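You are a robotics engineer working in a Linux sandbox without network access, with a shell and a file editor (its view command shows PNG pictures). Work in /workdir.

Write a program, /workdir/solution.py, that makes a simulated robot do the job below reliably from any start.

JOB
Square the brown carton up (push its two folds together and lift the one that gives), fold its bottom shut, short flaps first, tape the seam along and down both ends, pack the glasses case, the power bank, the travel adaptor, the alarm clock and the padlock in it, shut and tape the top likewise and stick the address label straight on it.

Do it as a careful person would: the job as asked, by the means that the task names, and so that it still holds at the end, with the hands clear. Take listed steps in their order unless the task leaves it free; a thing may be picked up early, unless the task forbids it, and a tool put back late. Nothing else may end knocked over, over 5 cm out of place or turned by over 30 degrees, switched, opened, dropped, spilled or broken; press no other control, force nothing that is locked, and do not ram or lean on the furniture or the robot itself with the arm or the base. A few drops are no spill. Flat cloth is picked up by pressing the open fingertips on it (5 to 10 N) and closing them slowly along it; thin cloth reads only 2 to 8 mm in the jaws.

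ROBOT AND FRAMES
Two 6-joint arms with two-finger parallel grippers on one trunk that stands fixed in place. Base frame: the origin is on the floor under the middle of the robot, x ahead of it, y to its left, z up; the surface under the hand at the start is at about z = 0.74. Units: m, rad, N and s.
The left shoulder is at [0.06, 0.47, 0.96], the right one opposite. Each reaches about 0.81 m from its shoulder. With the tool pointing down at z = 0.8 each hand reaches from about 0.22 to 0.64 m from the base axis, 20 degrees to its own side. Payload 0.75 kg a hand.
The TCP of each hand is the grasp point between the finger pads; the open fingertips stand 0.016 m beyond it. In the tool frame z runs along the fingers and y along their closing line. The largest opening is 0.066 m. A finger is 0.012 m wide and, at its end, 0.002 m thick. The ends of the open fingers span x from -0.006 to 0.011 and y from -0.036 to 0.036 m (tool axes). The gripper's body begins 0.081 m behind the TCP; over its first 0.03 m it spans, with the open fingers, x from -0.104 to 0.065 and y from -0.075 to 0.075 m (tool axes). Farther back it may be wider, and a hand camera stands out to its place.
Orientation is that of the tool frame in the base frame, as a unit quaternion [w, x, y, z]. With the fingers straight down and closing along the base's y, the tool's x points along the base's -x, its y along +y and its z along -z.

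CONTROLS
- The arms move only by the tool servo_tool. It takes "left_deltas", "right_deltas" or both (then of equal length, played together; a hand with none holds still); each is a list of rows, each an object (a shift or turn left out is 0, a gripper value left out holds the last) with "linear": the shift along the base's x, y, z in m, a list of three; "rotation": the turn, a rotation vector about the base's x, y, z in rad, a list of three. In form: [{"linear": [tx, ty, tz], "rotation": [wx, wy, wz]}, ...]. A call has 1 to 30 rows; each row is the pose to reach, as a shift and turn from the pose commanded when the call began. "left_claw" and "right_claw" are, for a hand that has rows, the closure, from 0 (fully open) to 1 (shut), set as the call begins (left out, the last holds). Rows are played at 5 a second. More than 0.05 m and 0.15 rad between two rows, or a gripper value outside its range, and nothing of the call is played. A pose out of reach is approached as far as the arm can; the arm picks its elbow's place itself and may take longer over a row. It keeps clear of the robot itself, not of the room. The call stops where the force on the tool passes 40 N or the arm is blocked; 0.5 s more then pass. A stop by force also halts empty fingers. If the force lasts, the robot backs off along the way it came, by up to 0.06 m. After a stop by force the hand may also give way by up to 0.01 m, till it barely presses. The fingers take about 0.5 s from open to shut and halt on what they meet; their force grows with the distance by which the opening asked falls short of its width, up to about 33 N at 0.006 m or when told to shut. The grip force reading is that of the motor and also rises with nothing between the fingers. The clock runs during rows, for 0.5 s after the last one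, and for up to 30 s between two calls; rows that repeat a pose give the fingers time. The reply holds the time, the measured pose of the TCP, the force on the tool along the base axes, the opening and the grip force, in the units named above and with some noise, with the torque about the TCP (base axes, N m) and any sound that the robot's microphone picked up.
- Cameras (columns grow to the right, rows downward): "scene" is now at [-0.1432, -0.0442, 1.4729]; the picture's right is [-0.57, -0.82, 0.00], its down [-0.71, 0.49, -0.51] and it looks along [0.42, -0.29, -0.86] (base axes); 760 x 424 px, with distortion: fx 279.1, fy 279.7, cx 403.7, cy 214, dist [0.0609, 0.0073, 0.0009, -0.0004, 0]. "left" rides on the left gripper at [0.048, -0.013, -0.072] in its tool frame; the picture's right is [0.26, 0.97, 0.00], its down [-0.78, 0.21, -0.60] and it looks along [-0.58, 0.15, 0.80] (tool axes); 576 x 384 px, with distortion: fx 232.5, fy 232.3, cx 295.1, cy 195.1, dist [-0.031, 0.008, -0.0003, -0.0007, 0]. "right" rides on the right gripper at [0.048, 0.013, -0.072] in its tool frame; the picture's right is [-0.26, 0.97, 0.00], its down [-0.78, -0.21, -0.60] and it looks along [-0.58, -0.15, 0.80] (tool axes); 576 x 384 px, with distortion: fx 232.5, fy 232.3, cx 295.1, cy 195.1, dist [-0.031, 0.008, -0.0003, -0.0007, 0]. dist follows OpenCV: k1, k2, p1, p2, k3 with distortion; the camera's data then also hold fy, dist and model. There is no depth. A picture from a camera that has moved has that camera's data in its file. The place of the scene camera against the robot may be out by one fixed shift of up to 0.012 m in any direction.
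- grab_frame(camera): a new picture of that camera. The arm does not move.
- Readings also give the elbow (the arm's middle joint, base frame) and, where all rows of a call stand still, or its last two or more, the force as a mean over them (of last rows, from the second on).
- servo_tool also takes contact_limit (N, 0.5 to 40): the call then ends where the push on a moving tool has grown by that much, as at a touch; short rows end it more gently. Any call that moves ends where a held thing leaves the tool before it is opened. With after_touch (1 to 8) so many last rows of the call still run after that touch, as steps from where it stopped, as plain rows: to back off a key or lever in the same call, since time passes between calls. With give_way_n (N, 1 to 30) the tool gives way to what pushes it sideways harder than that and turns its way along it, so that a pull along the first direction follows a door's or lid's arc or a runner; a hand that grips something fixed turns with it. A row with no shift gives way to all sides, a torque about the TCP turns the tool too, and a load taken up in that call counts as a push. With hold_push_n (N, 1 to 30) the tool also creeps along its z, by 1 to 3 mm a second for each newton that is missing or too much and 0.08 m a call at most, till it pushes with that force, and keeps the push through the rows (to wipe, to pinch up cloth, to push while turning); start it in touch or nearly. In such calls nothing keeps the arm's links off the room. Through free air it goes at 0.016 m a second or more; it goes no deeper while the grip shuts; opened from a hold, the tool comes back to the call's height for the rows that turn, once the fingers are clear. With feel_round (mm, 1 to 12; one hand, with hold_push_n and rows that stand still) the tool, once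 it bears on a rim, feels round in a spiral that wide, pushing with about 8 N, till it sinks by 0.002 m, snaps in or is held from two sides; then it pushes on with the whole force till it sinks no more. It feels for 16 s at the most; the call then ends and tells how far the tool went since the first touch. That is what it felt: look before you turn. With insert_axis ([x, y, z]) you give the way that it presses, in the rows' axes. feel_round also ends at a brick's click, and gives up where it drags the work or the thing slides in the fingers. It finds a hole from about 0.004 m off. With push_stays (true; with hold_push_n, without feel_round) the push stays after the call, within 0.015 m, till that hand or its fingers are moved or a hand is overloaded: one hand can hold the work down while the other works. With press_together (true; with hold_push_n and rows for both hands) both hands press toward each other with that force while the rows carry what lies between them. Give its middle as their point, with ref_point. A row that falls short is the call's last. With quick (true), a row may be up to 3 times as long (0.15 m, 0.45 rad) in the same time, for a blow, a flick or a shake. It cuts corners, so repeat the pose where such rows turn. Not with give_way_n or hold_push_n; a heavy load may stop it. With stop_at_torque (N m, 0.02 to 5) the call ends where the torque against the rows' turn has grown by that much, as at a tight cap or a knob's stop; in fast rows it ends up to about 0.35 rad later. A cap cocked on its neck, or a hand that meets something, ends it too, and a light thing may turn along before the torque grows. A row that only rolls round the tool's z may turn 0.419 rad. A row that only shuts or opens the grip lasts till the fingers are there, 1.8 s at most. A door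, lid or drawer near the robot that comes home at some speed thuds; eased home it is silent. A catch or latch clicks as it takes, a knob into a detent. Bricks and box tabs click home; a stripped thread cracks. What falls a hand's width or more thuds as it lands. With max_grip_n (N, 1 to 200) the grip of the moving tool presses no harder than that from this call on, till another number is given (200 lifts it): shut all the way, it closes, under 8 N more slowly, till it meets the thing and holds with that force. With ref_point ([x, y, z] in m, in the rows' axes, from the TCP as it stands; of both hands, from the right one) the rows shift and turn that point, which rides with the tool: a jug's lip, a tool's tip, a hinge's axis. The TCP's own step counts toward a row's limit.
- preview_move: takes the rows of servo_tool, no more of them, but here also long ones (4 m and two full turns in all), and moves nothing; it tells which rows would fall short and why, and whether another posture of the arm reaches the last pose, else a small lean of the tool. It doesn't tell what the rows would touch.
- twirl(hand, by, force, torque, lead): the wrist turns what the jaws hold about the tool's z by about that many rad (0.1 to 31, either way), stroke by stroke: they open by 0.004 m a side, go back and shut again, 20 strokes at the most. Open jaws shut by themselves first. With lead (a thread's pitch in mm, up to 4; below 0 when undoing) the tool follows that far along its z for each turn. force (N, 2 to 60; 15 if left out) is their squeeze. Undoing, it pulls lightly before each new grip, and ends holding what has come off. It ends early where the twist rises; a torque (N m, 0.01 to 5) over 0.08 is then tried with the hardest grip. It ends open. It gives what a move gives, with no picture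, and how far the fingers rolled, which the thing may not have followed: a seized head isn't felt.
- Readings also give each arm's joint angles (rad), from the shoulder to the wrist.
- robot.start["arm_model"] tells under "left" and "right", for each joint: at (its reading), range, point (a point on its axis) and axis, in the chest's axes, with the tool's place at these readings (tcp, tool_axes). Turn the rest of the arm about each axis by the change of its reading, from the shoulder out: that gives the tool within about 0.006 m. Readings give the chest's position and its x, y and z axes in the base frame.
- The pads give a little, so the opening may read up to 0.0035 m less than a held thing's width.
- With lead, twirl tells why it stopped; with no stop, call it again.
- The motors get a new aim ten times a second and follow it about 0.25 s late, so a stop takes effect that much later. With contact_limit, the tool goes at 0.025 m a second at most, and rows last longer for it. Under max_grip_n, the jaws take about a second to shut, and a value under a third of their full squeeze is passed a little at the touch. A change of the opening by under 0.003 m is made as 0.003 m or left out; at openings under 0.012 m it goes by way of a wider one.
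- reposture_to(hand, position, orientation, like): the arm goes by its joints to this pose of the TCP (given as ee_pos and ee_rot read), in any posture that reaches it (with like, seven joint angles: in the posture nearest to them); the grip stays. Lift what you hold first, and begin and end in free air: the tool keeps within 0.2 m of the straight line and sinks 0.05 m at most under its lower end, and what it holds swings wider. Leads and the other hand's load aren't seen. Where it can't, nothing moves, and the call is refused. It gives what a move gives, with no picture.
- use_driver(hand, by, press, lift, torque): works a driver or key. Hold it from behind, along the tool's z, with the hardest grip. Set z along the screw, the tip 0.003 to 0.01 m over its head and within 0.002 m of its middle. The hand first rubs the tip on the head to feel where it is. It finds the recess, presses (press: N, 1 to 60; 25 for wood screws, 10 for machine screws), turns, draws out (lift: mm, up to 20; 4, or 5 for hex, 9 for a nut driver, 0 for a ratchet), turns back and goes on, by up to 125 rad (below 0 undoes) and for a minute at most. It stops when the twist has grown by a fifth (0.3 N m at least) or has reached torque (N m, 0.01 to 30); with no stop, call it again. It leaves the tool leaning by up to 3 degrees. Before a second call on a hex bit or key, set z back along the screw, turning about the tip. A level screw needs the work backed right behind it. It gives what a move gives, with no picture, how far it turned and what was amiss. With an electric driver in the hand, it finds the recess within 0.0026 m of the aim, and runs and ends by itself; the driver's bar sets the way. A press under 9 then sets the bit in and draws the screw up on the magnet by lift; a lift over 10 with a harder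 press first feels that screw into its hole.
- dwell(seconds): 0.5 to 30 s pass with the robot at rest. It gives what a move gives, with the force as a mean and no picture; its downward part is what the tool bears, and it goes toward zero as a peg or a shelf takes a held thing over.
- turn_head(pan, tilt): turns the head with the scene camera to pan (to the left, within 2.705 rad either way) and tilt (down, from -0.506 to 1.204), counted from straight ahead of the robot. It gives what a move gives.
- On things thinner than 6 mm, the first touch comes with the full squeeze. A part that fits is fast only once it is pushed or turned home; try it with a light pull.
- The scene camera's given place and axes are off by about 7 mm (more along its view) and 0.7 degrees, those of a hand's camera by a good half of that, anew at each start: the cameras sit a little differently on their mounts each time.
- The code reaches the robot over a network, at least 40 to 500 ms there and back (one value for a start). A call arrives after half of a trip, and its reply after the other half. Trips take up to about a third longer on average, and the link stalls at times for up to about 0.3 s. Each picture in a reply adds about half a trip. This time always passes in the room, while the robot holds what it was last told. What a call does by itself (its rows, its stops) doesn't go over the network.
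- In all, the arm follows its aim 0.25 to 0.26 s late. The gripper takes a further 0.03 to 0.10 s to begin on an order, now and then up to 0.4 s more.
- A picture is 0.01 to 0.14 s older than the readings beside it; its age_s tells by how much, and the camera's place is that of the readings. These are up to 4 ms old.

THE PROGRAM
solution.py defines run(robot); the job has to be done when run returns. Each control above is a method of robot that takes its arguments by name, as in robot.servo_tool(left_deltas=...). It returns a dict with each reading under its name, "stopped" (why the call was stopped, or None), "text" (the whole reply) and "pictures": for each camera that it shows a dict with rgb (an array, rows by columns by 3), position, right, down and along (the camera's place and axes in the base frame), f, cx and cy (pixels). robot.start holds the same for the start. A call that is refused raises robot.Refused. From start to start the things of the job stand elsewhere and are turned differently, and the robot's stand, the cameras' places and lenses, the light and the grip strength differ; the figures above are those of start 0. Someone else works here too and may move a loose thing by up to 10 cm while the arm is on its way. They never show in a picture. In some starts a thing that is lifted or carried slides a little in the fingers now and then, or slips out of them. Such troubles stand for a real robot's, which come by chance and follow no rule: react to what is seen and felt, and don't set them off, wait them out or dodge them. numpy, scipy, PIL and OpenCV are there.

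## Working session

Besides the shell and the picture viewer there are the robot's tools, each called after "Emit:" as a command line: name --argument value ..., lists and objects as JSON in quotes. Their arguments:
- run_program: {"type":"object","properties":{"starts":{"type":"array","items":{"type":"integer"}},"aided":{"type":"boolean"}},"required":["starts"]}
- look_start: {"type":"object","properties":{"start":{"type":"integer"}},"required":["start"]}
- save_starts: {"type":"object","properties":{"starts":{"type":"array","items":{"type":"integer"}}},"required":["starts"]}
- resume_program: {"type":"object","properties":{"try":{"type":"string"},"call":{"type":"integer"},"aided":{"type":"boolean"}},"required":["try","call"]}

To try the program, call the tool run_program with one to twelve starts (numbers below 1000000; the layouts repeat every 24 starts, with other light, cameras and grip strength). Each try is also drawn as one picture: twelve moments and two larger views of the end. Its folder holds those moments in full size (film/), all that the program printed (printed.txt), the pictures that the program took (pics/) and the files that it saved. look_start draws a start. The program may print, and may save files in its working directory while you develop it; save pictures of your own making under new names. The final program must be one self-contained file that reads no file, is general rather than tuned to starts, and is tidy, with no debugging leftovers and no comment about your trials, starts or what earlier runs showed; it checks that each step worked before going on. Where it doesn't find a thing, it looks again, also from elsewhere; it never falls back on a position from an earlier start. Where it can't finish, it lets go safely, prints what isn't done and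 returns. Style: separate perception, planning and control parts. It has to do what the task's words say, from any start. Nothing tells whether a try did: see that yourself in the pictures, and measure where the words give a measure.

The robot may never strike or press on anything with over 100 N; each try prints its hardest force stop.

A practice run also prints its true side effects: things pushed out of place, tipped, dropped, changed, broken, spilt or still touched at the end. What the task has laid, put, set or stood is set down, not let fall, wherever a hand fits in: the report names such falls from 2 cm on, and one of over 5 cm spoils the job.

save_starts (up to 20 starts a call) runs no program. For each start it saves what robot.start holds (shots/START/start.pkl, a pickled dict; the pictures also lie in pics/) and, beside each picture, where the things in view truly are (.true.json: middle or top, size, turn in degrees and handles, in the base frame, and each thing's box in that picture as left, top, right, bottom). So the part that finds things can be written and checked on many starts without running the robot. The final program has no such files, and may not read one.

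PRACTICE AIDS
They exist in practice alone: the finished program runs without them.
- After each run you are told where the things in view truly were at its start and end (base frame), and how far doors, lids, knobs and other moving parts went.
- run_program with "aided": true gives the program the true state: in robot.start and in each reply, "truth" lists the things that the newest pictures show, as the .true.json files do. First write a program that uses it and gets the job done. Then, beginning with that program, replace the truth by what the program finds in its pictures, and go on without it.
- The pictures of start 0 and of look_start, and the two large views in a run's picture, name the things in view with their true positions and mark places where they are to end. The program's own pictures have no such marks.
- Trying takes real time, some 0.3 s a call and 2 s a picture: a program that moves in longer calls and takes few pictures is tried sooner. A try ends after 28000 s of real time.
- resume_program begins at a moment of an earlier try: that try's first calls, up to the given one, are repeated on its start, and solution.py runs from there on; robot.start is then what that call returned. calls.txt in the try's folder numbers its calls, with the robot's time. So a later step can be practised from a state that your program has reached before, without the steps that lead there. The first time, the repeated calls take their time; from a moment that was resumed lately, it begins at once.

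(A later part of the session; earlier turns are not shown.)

Emit:
run_program --starts '[2013,2014,2019,2020,2021,2022,2023,2002,2003,2007]' --aided true

```text
start 2013: the program ran to its end; ended at 1958 s after 892 calls; force stops 0; side effects: none; picture: runs/135_start2013/film.png
truly, at the start (base frame, m): brown carton middle [0.447, -0.295, 0.742], turned -90.0 degrees; glasses case middle [0.326, -0.085, 0.757], turned -9.0 degrees; brown carton inside top [0.405, -0.295, 0.841], turned -90.0 degrees; power bank middle [0.322, -0.003, 0.751], turned -179.0 degrees; travel adaptor middle [0.456, -0.006, 0.759], turned 179.0 degrees; alarm clock middle [0.456, -0.128, 0.752], turned -109.0 degrees; padlock middle [0.585, -0.122, 0.749], turned 75.0 degrees; address label middle [0.58, 0.018, 0.815], turned -90.0 degrees; brown carton front bottom flap middle [0.349, -0.295, 0.742], turned to 0.0 degrees (shut 90.0, open 0.0); brown carton left bottom flap middle [0.353, -0.267, 0.749], turned to 0.0 degrees (shut 90.0, open 0.0); brown carton back bottom flap middle [0.349, -0.49, 0.752], turned to 0.0 degrees (shut 90.0, open 0.0); brown carton left wall middle [0.447, -0.267, 0.749], turned to 2.0 degrees (shut 90.0, open 0.0); label feeder middle [0.598, 0.018, 0.777], turned -90.0 degrees; brown carton back wall middle [0.447, -0.49, 0.752], turned to 178.0 degrees (shut 90.0, open 0.0); brown carton left top flap middle [0.541, -0.267, 0.749], turned to 0.0 degrees (shut 90.0, open 0.0); brown carton front top flap middle [0.545, -0.295, 0.742], turned to 0.0 degrees (shut 90.0, open 0.0)
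truly, at the end (base frame, m): address label middle [0.316, -0.224, 0.84], turned -177.0 degrees; brown carton right top flap middle [0.366, -0.311, 0.834], turned to 89.9 degrees (shut 90.0, open 0.0); folded teal t-shirt middle [0.469, 0.705, 0.771], turned -89.0 degrees
truly, parts that move: brown carton front bottom flap turns from 90 (shut) to 0 (open) degrees: 0 at the start, -0.8 to 90.3 on the way, 90 at the end; brown carton left bottom flap turns from 90 (shut) to 0 (open) degrees: 0 at the start, 0 to 107.3 on the way, 89.8 at the end; brown carton back bottom flap turns from 90 (shut) to 0 (open) degrees: 0 at the start, 0 to 90.2 on the way, 90 at the end; brown carton left wall turns from 90 (shut) to 0 (open) degrees: 2 at the start, 2 to 135 on the way, 90 at the end; brown carton back wall turns from 90 (shut) to 0 (open) degrees: 178 at the start, 45 to 178 on the way, 90 at the end; brown carton left top flap turns from 90 (shut) to 0 (open) degrees: 0 at the start, 0 to 105.2 on the way, 89.9 at the end; brown carton front top flap turns from 90 (shut) to 0 (open) degrees: 0 at the start, -3 to 90.2 on the way, 90.1 at the end; brown carton back top flap turns from 90 (shut) to 0 (open) degrees: 0 at the start, -2.3 to 90.3 on the way, 90.1 at the end

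start 2014: the program ran to its end; ended at 1820 s after 903 calls; force stops 0; side effects: none; picture: runs/135_start2014/film.png
truly, at the start (base frame, m): glasses case middle [0.382, 0.077, 0.757], turned 171.0 degrees; brown carton inside top [0.369, -0.279, 0.841], turned -94.0 degrees; power bank middle [0.414, -0.03, 0.751], turned -97.0 degrees; travel adaptor middle [0.309, -0.065, 0.759], turned -89.0 degrees; alarm clock middle [0.577, -0.127, 0.752], turned 68.0 degrees; padlock middle [0.501, 0.084, 0.749], turned -4.0 degrees; address label middle [0.587, 0.003, 0.815], turned -98.0 degrees; brown carton back wall middle [0.396, -0.477, 0.752], turned to 178.0 degrees (shut 90.0, open 0.0); folded teal t-shirt middle [0.469, 0.705, 0.771], turned -89.0 degrees; brown carton back top flap middle [0.493, -0.484, 0.752], turned to 0.0 degrees (shut 90.0, open 0.0); brown carton back bottom flap middle [0.299, -0.47, 0.752], turned to 0.0 degrees (shut 90.0, open 0.0); folded teal t-shirt middle [0.461, 0.696, 0.75], turned -91.0 degrees; brown carton left wall middle [0.413, -0.255, 0.749], turned to 2.0 degrees (shut 90.0, open 0.0); brown carton front top flap middle [0.508, -0.29, 0.742], turned to 0.0 degrees (shut 90.0, open 0.0); brown carton front bottom flap middle [0.313, -0.275, 0.742], turned to 0.0 degrees (shut 90.0, open 0.0); brown carton left top flap middle [0.506, -0.262, 0.749], turned to 0.0 degrees (shut 90.0, open 0.0)
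truly, at the end (base frame, m): address label middle [0.309, -0.228, 0.84], turned -178.0 degrees; folded teal t-shirt middle [0.469, 0.705, 0.771], turned -89.0 degrees; brown carton right top flap middle [0.359, -0.317, 0.834], turned to 89.9 degrees (shut 90.0, open 0.0); folded teal t-shirt middle [0.461, 0.696, 0.75], turned -91.0 degrees
truly, parts that move: brown carton back wall turns from 90 (shut) to 0 (open) degrees: 178 at the start, 45 to 178 on the way, 89.9 at the end; brown carton back top flap turns from 90 (shut) to 0 (open) degrees: 0 at the start, -1.8 to 90.3 on the way, 90.2 at the end; brown carton back bottom flap turns from 90 (shut) to 0 (open) degrees: 0 at the start, -0.7 to 90.2 on the way, 90 at the end; brown carton left wall turns from 90 (shut) to 0 (open) degrees: 2 at the start, 2 to 135 on the way, 90.1 at the end; brown carton front top flap turns from 90 (shut) to 0 (open) degrees: 0 at the start, -2.4 to 90.3 on the way, 90 at the end; brown carton front bottom flap turns from 90 (shut) to 0 (open) degrees: 0 at the start, -0.4 to 90.3 on the way, 90 at the end; brown carton left top flap turns from 90 (shut) to 0 (open) degrees: 0 at the start, 0 to 106.5 on the way, 89.9 at the end; brown carton left bottom flap turns from 90 (shut) to 0 (open) degrees: 0 at the start, 0 to 107.5 on the way, 89.8 at the end

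start 2019: the program ran to its end; ended at 1849 s after 875 calls; force stops 0; side effects: none; picture: runs/135_start2019/film.png
truly, at the start (base frame, m): glasses case middle [0.442, -0.014, 0.757], turned 3.0 degrees; brown carton inside top [0.403, -0.376, 0.841], turned -90.0 degrees; power bank middle [0.384, 0.084, 0.751], turned -179.0 degrees; travel adaptor middle [0.417, -0.104, 0.759], turned 49.0 degrees; alarm clock middle [0.505, -0.119, 0.752], turned -79.0 degrees; padlock middle [0.603, 0.049, 0.749], turned -107.0 degrees; address label middle [0.624, -0.125, 0.815], turned -98.0 degrees; folded teal t-shirt middle [0.519, 0.655, 0.771], turned -89.0 degrees; folded teal t-shirt middle [0.511, 0.646, 0.75], turned -91.0 degrees; brown carton left bottom flap middle [0.351, -0.349, 0.749], turned to 0.0 degrees (shut 90.0, open 0.0); brown carton front bottom flap middle [0.347, -0.376, 0.742], turned to 0.0 degrees (shut 90.0, open 0.0); brown carton left wall middle [0.445, -0.349, 0.749], turned to 2.0 degrees (shut 90.0, open 0.0); brown carton left top flap middle [0.539, -0.349, 0.749], turned to 0.0 degrees (shut 90.0, open 0.0); brown carton front top flap middle [0.543, -0.376, 0.742], turned to 0.0 degrees (shut 90.0, open 0.0); brown carton back bottom flap middle [0.347, -0.571, 0.752], turned to 0.0 degrees (shut 90.0, open 0.0); brown carton back wall middle [0.445, -0.571, 0.752], turned to 178.0 degrees (shut 90.0, open 0.0)
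truly, at the end (base frame, m): brown carton middle [0.497, -0.158, 0.79], turned -53.0 degrees; address label middle [0.374, -0.235, 0.84], turned -143.0 degrees
truly, parts that move: brown carton left bottom flap turns from 90 (shut) to 0 (open) degrees: 0 at the start, 0 to 106.5 on the way, 89.8 at the end; brown carton front bottom flap turns from 90 (shut) to 0 (open) degrees: 0 at the start, -0.4 to 90.3 on the way, 90 at the end; brown carton left wall turns from 90 (shut) to 0 (open) degrees: 2 at the start, 2 to 135 on the way, 89.8 at the end; brown carton left top flap turns from 90 (shut) to 0 (open) degrees: 0 at the start, 0 to 103.9 on the way, 90 at the end; brown carton front top flap turns from 90 (shut) to 0 (open) degrees: 0 at the start, -1.6 to 90.2 on the way, 90 at the end; brown carton back bottom flap turns from 90 (shut) to 0 (open) degrees: 0 at the start, 0 to 90.3 on the way, 90.1 at the end; brown carton back wall turns from 90 (shut) to 0 (open) degrees: 178 at the start, 45 to 178 on the way, 90.2 at the end; brown carton back top flap turns from 90 (shut) to 0 (open) degrees: 0 at the start, -2 to 90.3 on the way, 90.2 at the end

start 2020: the program ran to its end; ended at 1907 s after 894 calls; force stops 1, the hardest at 40 N; side effects: none; picture: runs/135_start2020/film.png
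truly, at the start (base frame, m): glasses case middle [0.391, 0.138, 0.757], turned 92.0 degrees; brown carton inside top [0.49, -0.297, 0.841], turned -100.0 degrees; power bank middle [0.336, -0.13, 0.751], turned 140.0 degrees; travel adaptor middle [0.587, 0.142, 0.759], turned -94.0 degrees; alarm clock middle [0.601, -0.117, 0.752], turned 60.0 degrees; padlock middle [0.472, -0.101, 0.749], turned 58.0 degrees; address label middle [0.571, 0.017, 0.815], turned -87.0 degrees; label feeder middle [0.589, 0.018, 0.777], turned -87.0 degrees; brown carton left bottom flap middle [0.444, -0.261, 0.749], turned to 0.0 degrees (shut 90.0, open 0.0); brown carton front bottom flap middle [0.435, -0.288, 0.742], turned to 0.0 degrees (shut 90.0, open 0.0); brown carton left wall middle [0.536, -0.277, 0.749], turned to 2.0 degrees (shut 90.0, open 0.0); brown carton back bottom flap middle [0.401, -0.48, 0.752], turned to 0.0 degrees (shut 90.0, open 0.0); brown carton right bottom flap middle [0.4, -0.507, 0.745], turned to -0.0 degrees (shut 90.0, open 0.0); brown carton back wall middle [0.497, -0.497, 0.752], turned to 178.0 degrees (shut 90.0, open 0.0); brown carton left top flap middle [0.628, -0.294, 0.749], turned to 0.0 degrees (shut 90.0, open 0.0); brown carton front top flap middle [0.627, -0.322, 0.742], turned to 0.0 degrees (shut 90.0, open 0.0)
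truly, at the end (base frame, m): address label middle [0.313, -0.226, 0.84], turned -178.0 degrees; folded teal t-shirt middle [0.469, 0.705, 0.771], turned -89.0 degrees; brown carton right top flap middle [0.367, -0.314, 0.834], turned to 89.9 degrees (shut 90.0, open 0.0); folded teal t-shirt middle [0.461, 0.696, 0.75], turned -91.0 degrees
truly, parts that move: brown carton left bottom flap turns from 90 (shut) to 0 (open) degrees: 0 at the start, 0 to 107.5 on the way, 89.8 at the end; brown carton front bottom flap turns from 90 (shut) to 0 (open) degrees: 0 at the start, -1.1 to 90.3 on the way, 90 at the end; brown carton left wall turns from 90 (shut) to 0 (open) degrees: 2 at the start, 2 to 135 on the way, 89.9 at the end; brown carton back bottom flap turns from 90 (shut) to 0 (open) degrees: 0 at the start, 0 to 90.2 on the way, 90 at the end; brown carton right bottom flap turns from 90 (shut) to 0 (open) degrees: -0 at the start, -0 to 120.1 on the way, 89.8 at the end; brown carton back wall turns from 90 (shut) to 0 (open) degrees: 178 at the start, 45 to 178 on the way, 90.1 at the end; brown carton left top flap turns from 90 (shut) to 0 (open) degrees: 0 at the start, 0 to 107.5 on the way, 89.9 at the end; brown carton front top flap turns from 90 (shut) to 0 (open) degrees: 0 at the start, -3 to 90.2 on the way, 90.1 at the end

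start 2021: the program ran to its end; ended at 3333 s after 1530 calls; force stops 0; side effects: none; picture: runs/135_start2021/film.png
truly, at the start (base frame, m): glasses case middle [0.386, 0.136, 0.757], turned 74.0 degrees; brown carton inside top [0.357, -0.357, 0.841], turned -85.0 degrees; power bank middle [0.431, -0.06, 0.751], turned -94.0 degrees; travel adaptor middle [0.26, -0.168, 0.759], turned -68.0 degrees; alarm clock middle [0.339, -0.153, 0.752], turned -101.0 degrees; padlock middle [0.572, -0.167, 0.749], turned -108.0 degrees; address label middle [0.559, -0.018, 0.815], turned -75.0 degrees; folded teal t-shirt middle [0.419, 0.655, 0.771], turned -89.0 degrees; folded teal t-shirt middle [0.411, 0.646, 0.75], turned -91.0 degrees; brown carton front bottom flap middle [0.302, -0.362, 0.742], turned to 0.0 degrees (shut 90.0, open 0.0); brown carton left bottom flap middle [0.303, -0.334, 0.749], turned to 0.0 degrees (shut 90.0, open 0.0); brown carton back bottom flap middle [0.32, -0.556, 0.752], turned to 0.0 degrees (shut 90.0, open 0.0); brown carton left wall middle [0.396, -0.326, 0.749], turned to 2.0 degrees (shut 90.0, open 0.0); brown carton back wall middle [0.417, -0.547, 0.752], turned to 178.0 degrees (shut 90.0, open 0.0); brown carton left top flap middle [0.489, -0.317, 0.749], turned to 0.0 degrees (shut 90.0, open 0.0); brown carton front top flap middle [0.496, -0.344, 0.742], turned to 0.0 degrees (shut 90.0, open 0.0)
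truly, at the end (base frame, m): brown carton middle [0.308, -0.294, 0.886], turned -67.0 degrees; glasses case middle [0.404, 0.14, 0.757], turned 90.0 degrees; brown carton inside top [0.399, -0.256, 0.929], turned -67.0 degrees; power bank middle [0.316, -0.967, 0.751], turned -92.0 degrees; travel adaptor middle [0.257, -0.76, 0.759], turned -90.0 degrees; alarm clock middle [0.509, 0.099, 0.752], turned -118.0 degrees; padlock middle [0.281, 0.069, 0.749], turned -1.0 degrees; address label middle [0.559, -0.018, 0.815], turned -75.0 degrees; folded teal t-shirt middle [0.419, 0.655, 0.771], turned -89.0 degrees; folded teal t-shirt middle [0.411, 0.646, 0.75], turned -91.0 degrees; brown carton front bottom flap middle [0.353, -0.275, 0.936], turned to 87.9 degrees (shut 90.0, open 0.0)
truly, parts that move: brown carton front bottom flap turns from 90 (shut) to 0 (open) degrees: 0 at the start, 0 to 90.3 on the way, 87.9 at the end; brown carton left bottom flap turns from 90 (shut) to 0 (open) degrees: 0 at the start, 0 to 106.9 on the way, 89.7 at the end; brown carton back bottom flap turns from 90 (shut) to 0 (open) degrees: 0 at the start, -0.3 to 90.3 on the way, 89.4 at the end; brown carton left wall turns from 90 (shut) to 0 (open) degrees: 2 at the start, 2 to 135 on the way, 89.9 at the end; brown carton back wall turns from 90 (shut) to 0 (open) degrees: 178 at the start, 45 to 178 on the way, 90.1 at the end; brown carton left top flap turns from 90 (shut) to 0 (open) degrees: 0 at the start, 0 to 0 on the way, 0 at the end; brown carton front top flap turns from 90 (shut) to 0 (open) degrees: 0 at the start, -2.3 to 5.2 on the way, 0.7 at the end; brown carton back top flap turns from 90 (shut) to 0 (open) degrees: 0 at the start, -1.3 to 3.1 on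 the way, -0.1 at the end

start 2022: the program ran to its end; ended at 1875 s after 826 calls; force stops 0; side effects: none; picture: runs/135_start2022/film.png
truly, at the start (base frame, m): glasses case middle [0.421, 0.25, 0.757], turned -121.0 degrees; brown carton inside top [0.496, -0.167, 0.841], turned -119.0 degrees; power bank middle [0.373, 0.082, 0.751], turned -11.0 degrees; travel adaptor middle [0.315, -0.05, 0.759], turned -51.0 degrees; alarm clock middle [0.471, 0.043, 0.752], turned 168.0 degrees; padlock middle [0.552, 0.211, 0.749], turned 60.0 degrees; address label middle [0.629, 0.053, 0.815], turned -68.0 degrees; brown carton back bottom flap middle [0.352, -0.31, 0.752], turned to 0.0 degrees (shut 90.0, open 0.0); brown carton front bottom flap middle [0.447, -0.14, 0.742], turned to 0.0 degrees (shut 90.0, open 0.0); brown carton left bottom flap middle [0.464, -0.118, 0.749], turned to 0.0 degrees (shut 90.0, open 0.0); brown carton right bottom flap middle [0.342, -0.336, 0.745], turned to -0.0 degrees (shut 90.0, open 0.0); brown carton back wall middle [0.437, -0.358, 0.752], turned to 178.0 degrees (shut 90.0, open 0.0); brown carton left wall middle [0.546, -0.164, 0.749], turned to 2.0 degrees (shut 90.0, open 0.0); label feeder middle [0.646, 0.06, 0.777], turned -68.0 degrees; brown carton back top flap middle [0.522, -0.406, 0.752], turned to 0.0 degrees (shut 90.0, open 0.0); brown carton left top flap middle [0.627, -0.21, 0.749], turned to 0.0 degrees (shut 90.0, open 0.0)
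truly, at the end (base frame, m): address label middle [0.335, -0.224, 0.84], turned -154.0 degrees
truly, parts that move: brown carton back bottom flap turns from 90 (shut) to 0 (open) degrees: 0 at the start, 0 to 90.2 on the way, 90 at the end; brown carton front bottom flap turns from 90 (shut) to 0 (open) degrees: 0 at the start, 0 to 90.3 on the way, 90 at the end; brown carton left bottom flap turns from 90 (shut) to 0 (open) degrees: 0 at the start, 0 to 107.2 on the way, 89.8 at the end; brown carton right bottom flap turns from 90 (shut) to 0 (open) degrees: -0 at the start, -0 to 122.2 on the way, 89.8 at the end; brown carton back wall turns from 90 (shut) to 0 (open) degrees: 178 at the start, 45 to 178 on the way, 90.1 at the end; brown carton left wall turns from 90 (shut) to 0 (open) degrees: 2 at the start, 2 to 135 on the way, 89.9 at the end; brown carton back top flap turns from 90 (shut) to 0 (open) degrees: 0 at the start, -2.2 to 90.3 on the way, 90.2 at the end; brown carton left top flap turns from 90 (shut) to 0 (open) degrees: 0 at the start, 0 to 106.7 on the way, 89.9 at the end

start 2023: the program ran to its end; ended at 450 s after 187 calls; force stops 0; side effects: none; picture: runs/135_start2023/film.png
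truly, at the start (base frame, m): glasses case middle [0.435, 0.219, 0.757], turned 166.0 degrees; brown carton inside top [0.513, -0.276, 0.841], turned -93.0 degrees; power bank middle [0.385, 0.066, 0.751], turned 107.0 degrees; travel adaptor middle [0.407, -0.086, 0.759], turned -54.0 degrees; alarm clock middle [0.522, 0.024, 0.752], turned -133.0 degrees; padlock middle [0.634, -0.103, 0.749], turned 97.0 degrees; address label middle [0.64, 0.1, 0.815], turned -65.0 degrees; brown carton back bottom flap middle [0.449, -0.468, 0.752], turned to 0.0 degrees (shut 90.0, open 0.0); brown carton front bottom flap middle [0.457, -0.273, 0.742], turned to 0.0 degrees (shut 90.0, open 0.0); brown carton left bottom flap middle [0.462, -0.246, 0.749], turned to 0.0 degrees (shut 90.0, open 0.0); brown carton back wall middle [0.546, -0.472, 0.752], turned to 178.0 degrees (shut 90.0, open 0.0); brown carton left wall middle [0.556, -0.25, 0.749], turned to 2.0 degrees (shut 90.0, open 0.0); label feeder middle [0.656, 0.108, 0.777], turned -65.0 degrees; brown carton back top flap middle [0.643, -0.477, 0.752], turned to 0.0 degrees (shut 90.0, open 0.0); brown carton left top flap middle [0.649, -0.254, 0.749], turned to 0.0 degrees (shut 90.0, open 0.0); brown carton front top flap middle [0.652, -0.282, 0.742], turned to 0.0 degrees (shut 90.0, open 0.0)
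truly, at the end (base frame, m): glasses case middle [0.435, 0.219, 0.757], turned 166.0 degrees; brown carton inside top [0.513, -0.276, 0.841], turned -93.0 degrees; power bank middle [0.371, -0.802, 0.751], turned 90.0 degrees; travel adaptor middle [0.45, -0.825, 0.759], turned -61.0 degrees; alarm clock middle [0.522, 0.024, 0.752], turned -133.0 degrees; padlock middle [0.646, -0.106, 0.749], turned 94.0 degrees; address label middle [0.64, 0.1, 0.815], turned -65.0 degrees
truly, parts that move: brown carton back bottom flap turns from 90 (shut) to 0 (open) degrees: 0 at the start, 0 to 0 on the way, 0 at the end; brown carton front bottom flap turns from 90 (shut) to 0 (open) degrees: 0 at the start, 0 to 0 on the way, 0 at the end; brown carton left bottom flap turns from 90 (shut) to 0 (open) degrees: 0 at the start, 0 to 0 on the way, 0 at the end; brown carton back wall turns from 90 (shut) to 0 (open) degrees: 178 at the start, 178 to 178 on the way, 178 at the end; brown carton left wall turns from 90 (shut) to 0 (open) degrees: 2 at the start, 2 to 2 on the way, 2 at the end; brown carton back top flap turns from 90 (shut) to 0 (open) degrees: 0 at the start, 0 to 0 on the way, 0 at the end; brown carton left top flap turns from 90 (shut) to 0 (open) degrees: 0 at the start, 0 to 0 on the way, 0 at the end; brown carton front top flap turns from 90 (shut) to 0 (open) degrees: 0 at the start, 0 to 0 on the way, 0 at the end

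start 2002: the program ran to its end; ended at 1685 s after 846 calls; force stops 0; side effects: none; picture: runs/135_start2002/film.png
truly, at the start (base frame, m): glasses case middle [0.418, 0.185, 0.757], turned 161.0 degrees; brown carton inside top [0.455, -0.245, 0.841], turned -90.0 degrees; power bank middle [0.388, -0.053, 0.751], turned 66.0 degrees; travel adaptor middle [0.516, 0.043, 0.759], turned 98.0 degrees; alarm clock middle [0.487, -0.057, 0.752], turned -95.0 degrees; padlock middle [0.433, 0.071, 0.749], turned 15.0 degrees; address label middle [0.63, 0.068, 0.815], turned -90.0 degrees; brown carton front bottom flap middle [0.399, -0.245, 0.742], turned to 0.0 degrees (shut 90.0, open 0.0); brown carton left bottom flap middle [0.403, -0.217, 0.749], turned to 0.0 degrees (shut 90.0, open 0.0); brown carton back bottom flap middle [0.399, -0.44, 0.752], turned to 0.0 degrees (shut 90.0, open 0.0); brown carton left wall middle [0.497, -0.217, 0.749], turned to 2.0 degrees (shut 90.0, open 0.0); brown carton back wall middle [0.497, -0.44, 0.752], turned to 178.0 degrees (shut 90.0, open 0.0); brown carton right bottom flap middle [0.403, -0.468, 0.745], turned to -0.0 degrees (shut 90.0, open 0.0); brown carton left top flap middle [0.591, -0.217, 0.749], turned to 0.0 degrees (shut 90.0, open 0.0); brown carton front top flap middle [0.595, -0.245, 0.742], turned to 0.0 degrees (shut 90.0, open 0.0); brown carton back top flap middle [0.595, -0.44, 0.752], turned to 0.0 degrees (shut 90.0, open 0.0)
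truly, at the end (base frame, m): address label middle [0.353, -0.201, 0.84], turned -173.0 degrees
truly, parts that move: brown carton front bottom flap turns from 90 (shut) to 0 (open) degrees: 0 at the start, 0 to 90.3 on the way, 90 at the end; brown carton left bottom flap turns from 90 (shut) to 0 (open) degrees: 0 at the start, 0 to 106.9 on the way, 89.8 at the end; brown carton back bottom flap turns from 90 (shut) to 0 (open) degrees: 0 at the start, -1.2 to 90.3 on the way, 90 at the end; brown carton left wall turns from 90 (shut) to 0 (open) degrees: 2 at the start, 2 to 135 on the way, 90 at the end; brown carton back wall turns from 90 (shut) to 0 (open) degrees: 178 at the start, 45 to 178 on the way, 90 at the end; brown carton right bottom flap turns from 90 (shut) to 0 (open) degrees: -0 at the start, -0 to 122.5 on the way, 89.8 at the end; brown carton left top flap turns from 90 (shut) to 0 (open) degrees: 0 at the start, 0 to 105.3 on the way, 89.9 at the end; brown carton front top flap turns from 90 (shut) to 0 (open) degrees: 0 at the start, -2.3 to 90.3 on the way, 90 at the end

start 2003: the program ran to its end; ended at 2297 s after 1048 calls; force stops 0; side effects: none; picture: runs/135_start2003/film.png
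truly, at the start (base frame, m): brown carton middle [0.507, -0.143, 0.742], turned -94.0 degrees; glasses case middle [0.59, 0.324, 0.757], turned -3.0 degrees; brown carton inside top [0.465, -0.14, 0.841], turned -94.0 degrees; power bank middle [0.497, 0.214, 0.751], turned 3.0 degrees; travel adaptor middle [0.448, 0.108, 0.759], turned -139.0 degrees; alarm clock middle [0.454, 0.337, 0.752], turned -50.0 degrees; padlock middle [0.579, 0.043, 0.749], turned 32.0 degrees; address label middle [0.634, 0.211, 0.815], turned -97.0 degrees; brown carton front bottom flap middle [0.409, -0.136, 0.742], turned to 0.0 degrees (shut 90.0, open 0.0); brown carton left bottom flap middle [0.415, -0.109, 0.749], turned to 0.0 degrees (shut 90.0, open 0.0); brown carton back bottom flap middle [0.396, -0.331, 0.752], turned to 0.0 degrees (shut 90.0, open 0.0); brown carton left wall middle [0.509, -0.115, 0.749], turned to 2.0 degrees (shut 90.0, open 0.0); brown carton right bottom flap middle [0.398, -0.358, 0.745], turned to -0.0 degrees (shut 90.0, open 0.0); brown carton back wall middle [0.493, -0.337, 0.752], turned to 178.0 degrees (shut 90.0, open 0.0); label feeder middle [0.652, 0.208, 0.777], turned -97.0 degrees; brown carton left top flap middle [0.602, -0.122, 0.749], turned to 0.0 degrees (shut 90.0, open 0.0)
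truly, at the end (base frame, m): address label middle [0.414, -0.179, 0.84], turned -168.0 degrees
truly, parts that move: brown carton front bottom flap turns from 90 (shut) to 0 (open) degrees: 0 at the start, -0.6 to 90.3 on the way, 90 at the end; brown carton left bottom flap turns from 90 (shut) to 0 (open) degrees: 0 at the start, 0 to 106.3 on the way, 89.8 at the end; brown carton back bottom flap turns from 90 (shut) to 0 (open) degrees: 0 at the start, 0 to 90.2 on the way, 90.1 at the end; brown carton left wall turns from 90 (shut) to 0 (open) degrees: 2 at the start, 2 to 135 on the way, 89.9 at the end; brown carton right bottom flap turns from 90 (shut) to 0 (open) degrees: -0 at the start, -0 to 122.5 on the way, 89.8 at the end; brown carton back wall turns from 90 (shut) to 0 (open) degrees: 178 at the start, 45 to 178 on the way, 90.1 at the end; brown carton left top flap turns from 90 (shut) to 0 (open) degrees: 0 at the start, 0 to 106.7 on the way, 89.9 at the end; brown carton front top flap turns from 90 (shut) to 0 (open) degrees: 0 at the start, -2.7 to 90.2 on the way, 90.1 at the end

start 2007: the program ran to its end; ended at 2132 s after 960 calls; force stops 0; side effects: none; picture: runs/135_start2007/film.png
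truly, at the start (base frame, m): brown carton middle [0.447, -0.295, 0.742], turned -90.0 degrees; glasses case middle [0.387, 0.063, 0.757], turned -2.0 degrees; brown carton inside top [0.405, -0.295, 0.841], turned -90.0 degrees; power bank middle [0.436, -0.023, 0.751], turned -166.0 degrees; travel adaptor middle [0.398, 0.157, 0.759], turned -98.0 degrees; alarm clock middle [0.437, -0.107, 0.752], turned -95.0 degrees; padlock middle [0.608, -0.148, 0.749], turned 90.0 degrees; address label middle [0.58, 0.018, 0.815], turned -90.0 degrees; label feeder middle [0.598, 0.018, 0.777], turned -90.0 degrees; brown carton left bottom flap middle [0.353, -0.267, 0.749], turned to 0.0 degrees (shut 90.0, open 0.0); brown carton front bottom flap middle [0.349, -0.295, 0.742], turned to 0.0 degrees (shut 90.0, open 0.0); brown carton back bottom flap middle [0.349, -0.49, 0.752], turned to 0.0 degrees (shut 90.0, open 0.0); brown carton left wall middle [0.447, -0.267, 0.749], turned to 2.0 degrees (shut 90.0, open 0.0); brown carton back wall middle [0.447, -0.49, 0.752], turned to 178.0 degrees (shut 90.0, open 0.0); brown carton left top flap middle [0.541, -0.267, 0.749], turned to 0.0 degrees (shut 90.0, open 0.0); brown carton front top flap middle [0.545, -0.295, 0.742], turned to 0.0 degrees (shut 90.0, open 0.0)
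truly, at the end (base frame, m): address label middle [0.33, -0.22, 0.84], turned -177.0 degrees; folded teal t-shirt middle [0.469, 0.705, 0.771], turned -89.0 degrees; brown carton right top flap middle [0.376, -0.312, 0.834], turned to 89.9 degrees (shut 90.0, open 0.0); folded teal t-shirt middle [0.461, 0.696, 0.75], turned -91.0 degrees
truly, parts that move: brown carton left bottom flap turns from 90 (shut) to 0 (open) degrees: 0 at the start, 0 to 105.4 on the way, 89.8 at the end; brown carton front bottom flap turns from 90 (shut) to 0 (open) degrees: 0 at the start, 0 to 90.3 on the way, 90 at the end; brown carton back bottom flap turns from 90 (shut) to 0 (open) degrees: 0 at the start, -0.8 to 90.2 on the way, 90 at the end; brown carton left wall turns from 90 (shut) to 0 (open) degrees: 2 at the start, 2 to 135 on the way, 89.9 at the end; brown carton back wall turns from 90 (shut) to 0 (open) degrees: 178 at the start, 45 to 178 on the way, 90.1 at the end; brown carton left top flap turns from 90 (shut) to 0 (open) degrees: 0 at the start, 0 to 99 on the way, 89.9 at the end; brown carton front top flap turns from 90 (shut) to 0 (open) degrees: 0 at the start, -1.8 to 90.2 on the way, 90.1 at the end; brown carton back top flap turns from 90 (shut) to 0 (open) degrees: 0 at the start, -1.6 to 90.3 on the way, 90.2 at the end
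```

```bash
cd /workdir && dev/ev 135 200 | cut -c1-220 | head -150
```

```text
== 135_start2002
<0:0> <1:6> <2:47> <3:98> <4:110> <5:139> <6:159> <7:214> B0 <8:338> <9:341> <10:386> <11:552> <12:626> B0 <13:748> <14:843> DONE 846 t=1685 cpu=86 
== 135_start2003
<0:0> <1:6> <2:49> PUSH 68 padlock (0.5817, 0.0318, 129.4) -0.0 None <3:86> <4:99> <5:128> <6:148> <7:202> B0 <8:324> <9:327> <10:372> pack_next: (left hand): the held thing left the tool @569 pack_next:78 hand_across:55
== 135_start2007
<0:0> <1:6> <2:48> <3:118> <4:130> <5:159> <6:179> <7:234> B0 <8:358> <9:361> <10:406> <11:554> <12:628> tape_shut: the roller is not to be made out @683 tape_shut:96 sight:25 tape_shut: the roller is not to be made out 
== 135_start2013
<0:0> <1:6> <2:48> PUSH 101 padlock (0.6017, -0.1273, 171.7) -0.1 ('right', array([-0.139, 0.02 , 0. ])) clear_next: the fingers missed the padlock @121 clear_next:245 put_aside:254 carry:202 take:169 PUSH 150 padlock (0
== 135_start2014
<0:0> <1:6> <2:50> clear_next: the power bank is not where it was @90 clear_next:245 put_aside:254 carry:202 take:160 home_in:150 PUSH 134 padlock (0.5081, 0.0740, 86.2) -3.0 ('left', array([0.007, 0.1 , 0. ])) <3:141> <
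== 135_start2019
<0:0> <1:6> <2:48> <3:119> <4:141> <5:170> <6:190> <7:245> B0 <8:364> <9:367> <10:412> <11:600> <12:671> B0 <13:777> <14:872> DONE 875 t=1849 cpu=91 
== 135_start2020
<0:0> <1:6> <2:48> <3:101> <4:132> <5:161> <6:181> <7:236> tape_shut: (right hand): the held thing left the tool @285 tape_shut:96 sight:14 swing_gun:37 travel:223  tape_shut: (right hand): F 40 N  @311 tape_shut:88 retu
== 135_start2021
<0:0> <1:6> <2:48> <3:132> <4:144> <5:173> <6:193> <7:248> BARE [1, 6, 7, 8, 9, 10, 11, 12, 13, 14, 15] BARE [1, 14, 15] BARE [1, 15] tape_shut: the seam stays partly bare @592 tape_shut:87 BARE [1, 15] BARE [1] BARE [1]
== 135_start2022
<0:0> <1:6> <2:48> <3:100> <4:122> <5:151> <6:171> <7:226> B0 <8:331> <9:334> <10:379> <11:543> <12:617> B0 <13:728> <14:823> DONE 826 t=1875 cpu=97 
== 135_start2023
<0:0> <1:6> <2:47> clear_next: the power bank is not where it was @53 clear_next:245 put_aside:254 carry:202 take:160 home_in:150 PUSH 97 padlock (0.6505, -0.0990, 184.3) -0.1 None clear_next: (right hand): the held thin
```

```bash
cd /workdir && dev/ev 135 2000 | sed -n '3,6p;7,10p;13,20p' | fold -w 4000
```

```text
== 135_start2003
<0:0> <1:6> <2:49> PUSH 68 padlock (0.5817, 0.0318, 129.4) -0.0 None <3:86> <4:99> <5:128> <6:148> <7:202> B0 <8:324> <9:327> <10:372> pack_next: (left hand): the held thing left the tool @569 pack_next:78 hand_across:55 carry:203 set_down:42 set_down:187 travel:223  pack_next: (left hand): the held thing left the tool @594 pack_next:78 hand_across:55 carry:203 set_down:42 set_down:187 travel:223  <11:732> <12:806> BARE [0, 1, 2, 3, 4, 5, 6, 7, 8, 9, 10, 11, 12, 13, 14, 15] tape_shut: (left hand): the held thing left the tool @838 tape_shut:94 anchor:51 press:188 hold:179  B0 <13:951> <14:1045> DONE 1048 t=2296 cpu=182 
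== 135_start2007
<0:0> <1:6> <2:48> <3:118> <4:130> <5:159> <6:179> <7:234> B0 <8:358> <9:361> <10:406> <11:554> <12:628> tape_shut: the roller is not to be made out @683 tape_shut:96 sight:25 tape_shut: the roller is not to be made out @756 tape_shut:96 sight:25 B0 <13:862> <14:957> DONE 960 t=2132 cpu=102 
== 135_start2013
<0:0> <1:6> <2:48> PUSH 101 padlock (0.6017, -0.1273, 171.7) -0.1 ('right', array([-0.139, 0.02 , 0. ])) clear_next: the fingers missed the padlock @121 clear_next:245 put_aside:254 carry:202 take:169 PUSH 150 padlock (0.5028, -0.0751, 159.4) -1.0 ('right', array([-0.085, 0.032, 0. ])) <3:173> <4:185> <5:214> <6:234> <7:289> B0 <8:394> <9:397> <10:442> <11:590> <12:664> tape_shut: (right hand): the held thing left the tool @758 tape_shut:101 set_down:42 set_down:187 travel:223  B0 <13:776> <14:871> DONE 892 t=1957 cpu=122 
== 135_start2014
<0:0> <1:6> <2:50> clear_next: the power bank is not where it was @90 clear_next:245 put_aside:254 carry:202 take:160 home_in:150 PUSH 134 padlock (0.5081, 0.0740, 86.2) -3.0 ('left', array([0.007, 0.1 , 0. ])) <3:141> <4:163> <5:192> <6:212> <7:267> BARE [0, 1, 2, 3, 4, 5, 6, 7, 8, 9, 10, 11, 12, 13, 14, 15] tape_shut: (left hand): the held thing left the tool @299 tape_shut:94 anchor:51 press:188 hold:179  B0 <8:422> <9:425> <10:470> <11:620> <12:694> B0 <13:805> <14:900> DONE 903 t=1820 cpu=105 
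== 135_start2020
<0:0> <1:6> <2:48> <3:101> <4:132> <5:161> <6:181> <7:236> tape_shut: (right hand): the held thing left the tool @285 tape_shut:96 sight:14 swing_gun:37 travel:223  tape_shut: (right hand): F 40 N  @311 tape_shut:88 return_gun:83 pick_up_gun:61 set_down:42 set_down:188  B0 <8:420> <9:423> <10:468> <11:616> <12:690> B0 <13:796> <14:891> DONE 894 t=1907 cpu=101 
== 135_start2021
<0:0> <1:6> <2:48> <3:132> <4:144> <5:173> <6:193> <7:248> BARE [1, 6, 7, 8, 9, 10, 11, 12, 13, 14, 15] BARE [1, 14, 15] BARE [1, 15] tape_shut: the seam stays partly bare @592 tape_shut:87 BARE [1, 15] BARE [1] BARE [1] BARE [1] tape_shut: the seam stays partly bare @803 tape_shut:87 BARE [1] BARE [1] BARE [1] BARE [1] BARE [1] BARE [1] BARE [1] BARE [1] BARE [1] BARE [1] BARE [1] BARE [1] FAILED 1530 
== 135_start2022
<0:0> <1:6> <2:48> <3:100> <4:122> <5:151> <6:171> <7:226> B0 <8:331> <9:334> <10:379> <11:543> <12:617> B0 <13:728> <14:823> DONE 826 t=1875 cpu=97 
== 135_start2023
<0:0> <1:6> <2:47> clear_next: the power bank is not where it was @53 clear_next:245 put_aside:254 carry:202 take:160 home_in:150 PUSH 97 padlock (0.6505, -0.0990, 184.3) -0.1 None clear_next: (right hand): the held thing left the tool @106 clear_next:245 put_aside:254 carry:202 take:176  PUSH 118 padlock (0.6626, -0.1024, 179.7) -1.1 None clear_next: there is no way to move the padlock @118 clear_next:246 PUSH 130 padlock (0.6626, -0.1024, 179.7) -1.1 None clear_next: there is no way to move the padlock @130 clear_next:246 PUSH 142 padlock (0.6626, -0.1024, 179.7) -1.1 None PUSH 154 padlock (0.6626, -0.1024, 179.7) -1.1 None PUSH 166 padlock (0.6626, -0.1024, 179.7) -1.1 None PUSH 178 padlock (0.6626, -0.1024, 179.7) -1.1 None FAILED 187 
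```

```bash
cd /workdir && cat src/66_taping.py src/65_gun.py
```

```text
# ======================================================================== the job: taping an end

HAND_OVER = 9                                      # the place of the seam at which the left hand makes way for the gun
Line = namedtuple('Line', 'frame top')             # the seam, placed as the hand with the gun has to aim for it


class Taping(GunHandling):
    """Tapes the seam while the left hand holds the flaps down."""

    def sight(self, top):
        """Rest the roller on the near flap and see how it stands to the seam."""
        rig, arm, beside = self.rig, self.rig.right, self.carton.moved(w=-0.04)
        above = beside.pose(taping(-0.1, 0.05, 15, top))
        self.swing_gun(above)
        rig.travel('right', above, self.carton.poses(taping_way(top)), margin=0.015)
        arm.push = -3.5 * Z
        rig.move(0.03, right=beside.pose(taping(-0.1, 0.01, 15, top)))
        view, (p, R) = self.bench.look(), arm.pose
        felt = p + R @ arm.push_point
        seam = find_seam(view, self.carton, top) or self.carton
        roller = find_roller(view, felt, R @ gun_in_hand(GUN_DROOP).T)
        arm.push = ZERO
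        rig.move(0.06, right=beside.pose(taping(-0.1, 0.04, 15, top)))
        if roller is None:
            raise Trouble('the roller is not to be made out')
        self.bench.note('carton', seam, standing_carton(seam, top, SHUT))
        error = felt - view.on_level(view.project(roller), top + ROLLER_RADIUS)[0]
        return Line(Frame(*(seam.origin + error)[:2], seam.yaw), top + error[2])

    def roll(self, line, steps):
        """Take the roller through steps; the left hand pushes the other way, so that the carton stays."""
        rig = self.rig
        for u, height, tilt, along, up in steps:
            rig.right.push, rig.left.push = along * line.frame.U + up * Z, rig.left.push * Z - 0.7 * along * line.frame.U
            rig.move(0.03 if along or up else 0.05, 0.4, right=line.frame.pose(taping(u, height, tilt, line.top)), left=rig.left.aim)

    def stick(self, line, place, tries):
        """Press the tape on at a place, if need be harder and a little aside; gives the line on which it took, or None."""
        for aside, harder in ((0, 1), (0, 1.35), (0.007, 1.3), (-0.007, 1.3), (0.013, 1.3), (-0.013, 1.3))[:tries]:
            trial = Line(line.frame.moved(w=aside), line.top)
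            if aside:
                self.roll(trial, [place * (1, 1, 1, -0.3, -0.3)])
            self.roll(trial, [place * (1, 1, 1, harder, harder)])
            if self.rig.heard('rip'):
                return trial
        return None

    def anchor(self, top):
        """Hold the carton with the left hand on its far left corner, out of the gun's way."""
        self.rig.move(0.06, claws={'left': 0.8}, left=self.carton.poses([anchoring(top, 0.02), anchoring(top)]))
        self.rig.press(3, left=-12 * Z)

    def lay_strip(self, line, top, numbers):
        """Lay one strip of tape over these places of the seam, and cut it off."""
        rig, taken = self.rig, []
        rig.sounds.clear()
        for number in numbers:
            if number == HAND_OVER and len(numbers) == len(SEAM):
                if not any(taken[2:]):
                    raise Trouble('the tape does not take')
                rig.press(left=ZERO)
                rig.move(0.06, left=shifted(rig.left.aim, 0.025 * Z + 0.02 * self.carton.U))
                self.anchor(top)
            self.roll(line, TAPE_LEADS.get(number, ()) if taken else tape_lead(number))
            taken_along = number in (1, len(SEAM) - 1) and taken and taken[-1]
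            taken.append(self.stick(line, TAPE_PLACES[number], 2 if taken_along else 4 if sum(map(bool, taken)) > 3 else 6))
            line = taken[-1] or line
        self.roll(line, tape_cut(numbers[-1]))

    def find_bare(self, top):
        """The places of the shut carton's seam that have no tape; the right hand looks at the wall on its side."""
        frame, scene = self.carton, self.bench.look()
        hand = self.look_closer('right', frame.at(0, -HALF_U, top - 0.02), -frame.U, (0.18, 0.3))
        return [number for number in range(len(SEAM)) if not shows_tape(hand if number < 2 else scene, frame, top, number)]

    def tape_shut(self, top, stage):
        """Hold the flaps shut and tape them, then go over whatever the pictures show bare."""
        rig = self.rig
        for passes_left in reversed(range(4)):
            self.withdraw()
            near, _, far, _ = self.find_standing(top, FOLDED, SHUT)
            sprung = min(near, far) < 75
            bare = range(len(SEAM)) if sprung else self.find_bare(top)
            if not bare:
                return
            if not passes_left:
                raise Trouble('the seam stays partly bare')
            self.return_gun()
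            if sprung:
                self.hold_shut(top, stage)
            else:
                self.bring(stage, top, SHUT)
                rig.travel('left', self.carton.pose(shifted(anchoring(top, 0.04), 0.04 * Y)), [self.carton.pose(anchoring(top))])
                self.anchor(top)
            self.take_gun()
            line = self.sight(top)
            for strip in np.split(bare, 1 + np.flatnonzero(np.diff(bare) > 1)):
                self.lay_strip(line, top, strip)
            rig.press(left=ZERO)
            rig.move(0.06, left=shifted(rig.left.aim, 0.04 * Z + 0.06 * self.carton.U))
            self.set_down('right', *rig.right.taken)


# ======================================================================== the job: handling the tape gun

class GunHandling(Shutting):
    """Takes the tape gun and puts it back, also after it has slipped out of the fingers."""

    def __init__(self, robot):
        super().__init__(robot)
        self.gun_home = None           # where the gun was taken from, until it is seen to lie there again

    def take_gun(self):
        rig, bench, arm = self.rig, self.bench, self.rig.right
        frame = bench.find('gun', bench.look())
        if frame is None:
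            raise Trouble('the tape gun is not to be seen')
        bench.note('gun', frame)
        rig.travel('right', frame.pose(at_gun(back=0.08)), [frame.pose(at_gun())], claw=0)
        rig.move(0.08, right=frame.pose(at_gun(back=0.06)))
        seen = bench.find('gun', bench.look('right'), frame)
        if seen is None or frame.gap(seen)[0] > 0.02 or frame.gap(seen)[1] > 10:
            raise Trouble('the tape gun is not where it was')
        grasp = seen.pose(at_gun())
        rig.move(0.05, right=[seen.pose(at_gun(back=0.03)), grasp])
        rig.grip('right', 1, 6, max_grip_n=200)
        if not 0.014 < arm.opening < 0.028:
            raise Trouble('the fingers missed the tape gun')
        hand = gun_in_hand(GUN_DROOP)
        arm.load, arm.held = (GUN_MASS, (GUN_CENTRE - GUN_GRIP) @ hand), gun_balls()
        arm.push_point = (ROLLER - GUN_GRIP) @ hand
        self.gun_home = self.gun_home or seen
        arm.taken = 'gun', self.gun_home, from_above(self.gun_home.pose(at_gun(GUN_DROOP)))
        bench.note('gun', None)
        rig.move(0.06, right=shifted(grasp, 0.06 * Z))

    def swing_gun(self, goal):
        """Turn the gun round where a slip would let it fall only a little way, and onto its right side."""
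        for posture in plan_swing(self.rig.right.posture, goal, self.rig.gap('right'), self.bench.table):
            self.rig.travel('right', posture, margin=0.015)

    def set_down(self, side, name, frame, way):
        if name == 'gun':
            self.swing_gun(way[0])
        super().set_down(side, name, frame, way)

    def pick_up_gun(self):
        """Lift the fallen gun by its handle, in a grip so light that it turns and hangs, and lay it down the right way."""
        rig, bench, arm = self.rig, self.bench, self.rig.right
        frame, rest, blocks = bench.places['gun'], bench.gun_rest, bench.blocks('gun', 'gun handle')
        x, (above, _, grasp, *lift) = plan_pickup(frame, rest, blocks)
        way = laying_gun(x, grasp[1][:, 1] @ frame.R @ GUN_RESTS[rest][0])
        spot = plan_gun_spot(way, self.gun_home, bench.table, blocks)
        rig.travel('right', above, [grasp, *lift], claw=0, margin=0.015)
        succeeds(rig.move, 0.03, contact_limit=14, right=grasp)
        rig.grip('right', 1, 7, max_grip_n=12)
        if not 0.014 < arm.opening < 0.045:
            raise Trouble('the fingers missed the tape gun')
        arm.taken, arm.load = ('gun', frame, from_above(grasp)), (GUN_MASS, ZERO)
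        bench.note('gun', None)
        rig.move(0.06, right=lift)
        rig.grip('right', 1, max_grip_n=200)
        arm.taken, arm.held, bench.gun_rest = ('gun', spot, spot.poses(way)), hanging_balls(x), 'side'
        self.set_down('right', *arm.taken)

    def gun_is_home(self):
        distance, angle = self.bench.places['gun'].gap(self.gun_home)
        return self.bench.gun_rest == 'side' and distance < 0.03 and angle < 18

    def return_gun(self):
        """See that the gun lies where it was taken from; after a slip, take it there."""
        bench = self.bench
        for _ in range(5):
            if self.gun_home is None:
                return
            self.relocate('gun')
            if not self.gun_is_home():
                self.seek('gun', self.look_closer('right', bench.places['gun'].at(-0.02, 0, GUN_Z), Z, (0.26, 0.4), 28))
            way = bench.places['gun'].poses([at_gun(back=0.08), at_gun(), shifted(at_gun(), 0.06 * Z)])
            if self.gun_is_home():
                self.gun_home = None
            elif bench.gun_rest == 'side' and min(rate_motion('right', way, bench.blocks('gun', 'gun handle'))) > 0.3:
                self.take_gun()
                self.set_down('right', *self.rig.right.taken)
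            else:
                self.pick_up_gun()
        raise Trouble('the tape gun does not get back to its place')
```

```bash
cd /workdir && grep -n "STUCK\|BARE\|SIGHT\|>>\|WHERE\|STEP" runs/135_start2021/log.txt | sed -n '8,110p' | cut -c1-150
```

```text
252:STEP 7 tape the bottom 248 t=618 cpu=77
315:SIGHT (0.4118, -0.2564, 29.4) [4. 4.] -1
324:   >> 306 heard: rip
331:STUCK -0.14 -0.005 x2 NO
340:   >> 313 heard: snap, rip
351:   >> 318 heard: rip
354:STUCK -0.097 0.012 x6 
365:   >> 324 heard: rip
368:STUCK -0.075 0.012 x6 
381:STUCK -0.054 0.012 x6 NO
394:STUCK -0.032 0.012 x6 NO
407:STUCK -0.011 0.012 x6 NO
420:STUCK 0.011 0.012 x6 NO
427:   >> 354 heard: snap
438:STUCK 0.032 0.012 x6 NO
451:STUCK 0.054 0.012 x6 NO
464:STUCK 0.075 0.012 x6 NO
477:STUCK 0.097 0.012 x6 NO
490:STUCK 0.115 0.012 x6 NO
509:STUCK 0.14 -0.006 x6 NO
522:STUCK 0.14 -0.025 x6 NO
544:BARE [1, 6, 7, 8, 9, 10, 11, 12, 13, 14, 15]
565:SIGHT (0.4176, -0.2570, 31.1) [4. 1.] 0
594:STUCK -0.14 -0.005 x10 NO
625:   >> 471 heard: rip
626:STUCK -0.032 0.012 x10 
629:   >> 472 heard: rip
632:   >> 473 heard: rip
635:   >> 474 heard: rip
638:   >> 475 heard: rip
641:   >> 476 heard: rip
644:   >> 477 heard: rip
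647:   >> 478 heard: rip
660:   >> 484 heard: rip
663:STUCK 0.14 -0.006 x4 
666:   >> 486 heard: rip
669:   >> 487 heard: rip
674:   >> 489 heard: snap
689:BARE [1, 14, 15]
739:SIGHT (0.4162, -0.2581, 29.4) [4. 5.] -2
768:STUCK -0.14 -0.005 x10 NO
787:   >> 570 heard: rip
792:STUCK 0.14 -0.025 x2 NO
799:   >> 575 heard: snap
814:BARE [1, 15]
816:WHERE 592 Trouble attempt:27 tape_shut:87
832:BARE [1, 15]
853:SIGHT (0.4110, -0.2575, 27.7) [6. 4.] -3
882:STUCK -0.14 -0.005 x10 NO
901:   >> 655 heard: rip
906:   >> 657 heard: snap
923:BARE [1]
944:SIGHT (0.4164, -0.2588, 30.2) [4. 6.] -3
973:   >> 712 heard: rip
974:STUCK -0.14 -0.005 x10 
981:   >> 715 heard: snap
996:BARE [1]
1046:SIGHT (0.4183, -0.2571, 29.3) [5. 4.] -2
1067:   >> 783 heard: rip
1068:STUCK -0.14 -0.005 x6 
1075:   >> 786 heard: snap
1090:BARE [1]
1092:WHERE 803 Trouble attempt:27 tape_shut:87
1108:BARE [1]
1158:SIGHT (0.4170, -0.2578, 29.5) [4. 5.] -1
1187:STUCK -0.14 -0.005 x10 NO
1208:BARE [1]
1258:SIGHT (0.4176, -0.2577, 29.5) [3. 5.] 0
1287:STUCK -0.14 -0.005 x10 NO
1308:BARE [1]
1358:SIGHT (0.4185, -0.2568, 29.6) [3. 4.] 1
1387:STUCK -0.14 -0.005 x10 NO
1408:BARE [1]
1410:WHERE 1045 Trouble attempt:27 tape_shut:87
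1426:BARE [1]
1476:SIGHT (0.4176, -0.2578, 29.6) [5. 6.] -1
1497:   >> 1113 heard: rip
1498:STUCK -0.14 -0.005 x6 
1505:   >> 1116 heard: snap
1520:BARE [1]
1570:SIGHT (0.4152, -0.2589, 29.5) [5. 6.] -2
1599:   >> 1188 heard: rip
1600:STUCK -0.14 -0.005 x10 
1607:   >> 1191 heard: snap
1622:BARE [1]
1672:SIGHT (0.4178, -0.2569, 29.6) [4. 3.] 2
1701:STUCK -0.14 -0.005 x10 NO
1722:BARE [1]
1724:WHERE 1283 Trouble attempt:27 tape_shut:87
1740:BARE [1]
1790:SIGHT (0.4171, -0.2582, 29.6) [3. 5.] 1
1819:   >> 1355 heard: rip
1820:STUCK -0.14 -0.005 x10 
1827:   >> 1358 heard: snap
1842:BARE [1]
1892:SIGHT (0.4179, -0.2569, 29.7) [4. 6.] 1
1921:STUCK -0.14 -0.005 x10 NO
1942:BARE [1]
1992:SIGHT (0.4179, -0.2576, 29.5) [3. 5.] 1
2013:   >> 1501 heard: rip
2014:STUCK -0.14 -0.005 x6 
2021:   >> 1504 heard: snap
2036:BARE [1]
```

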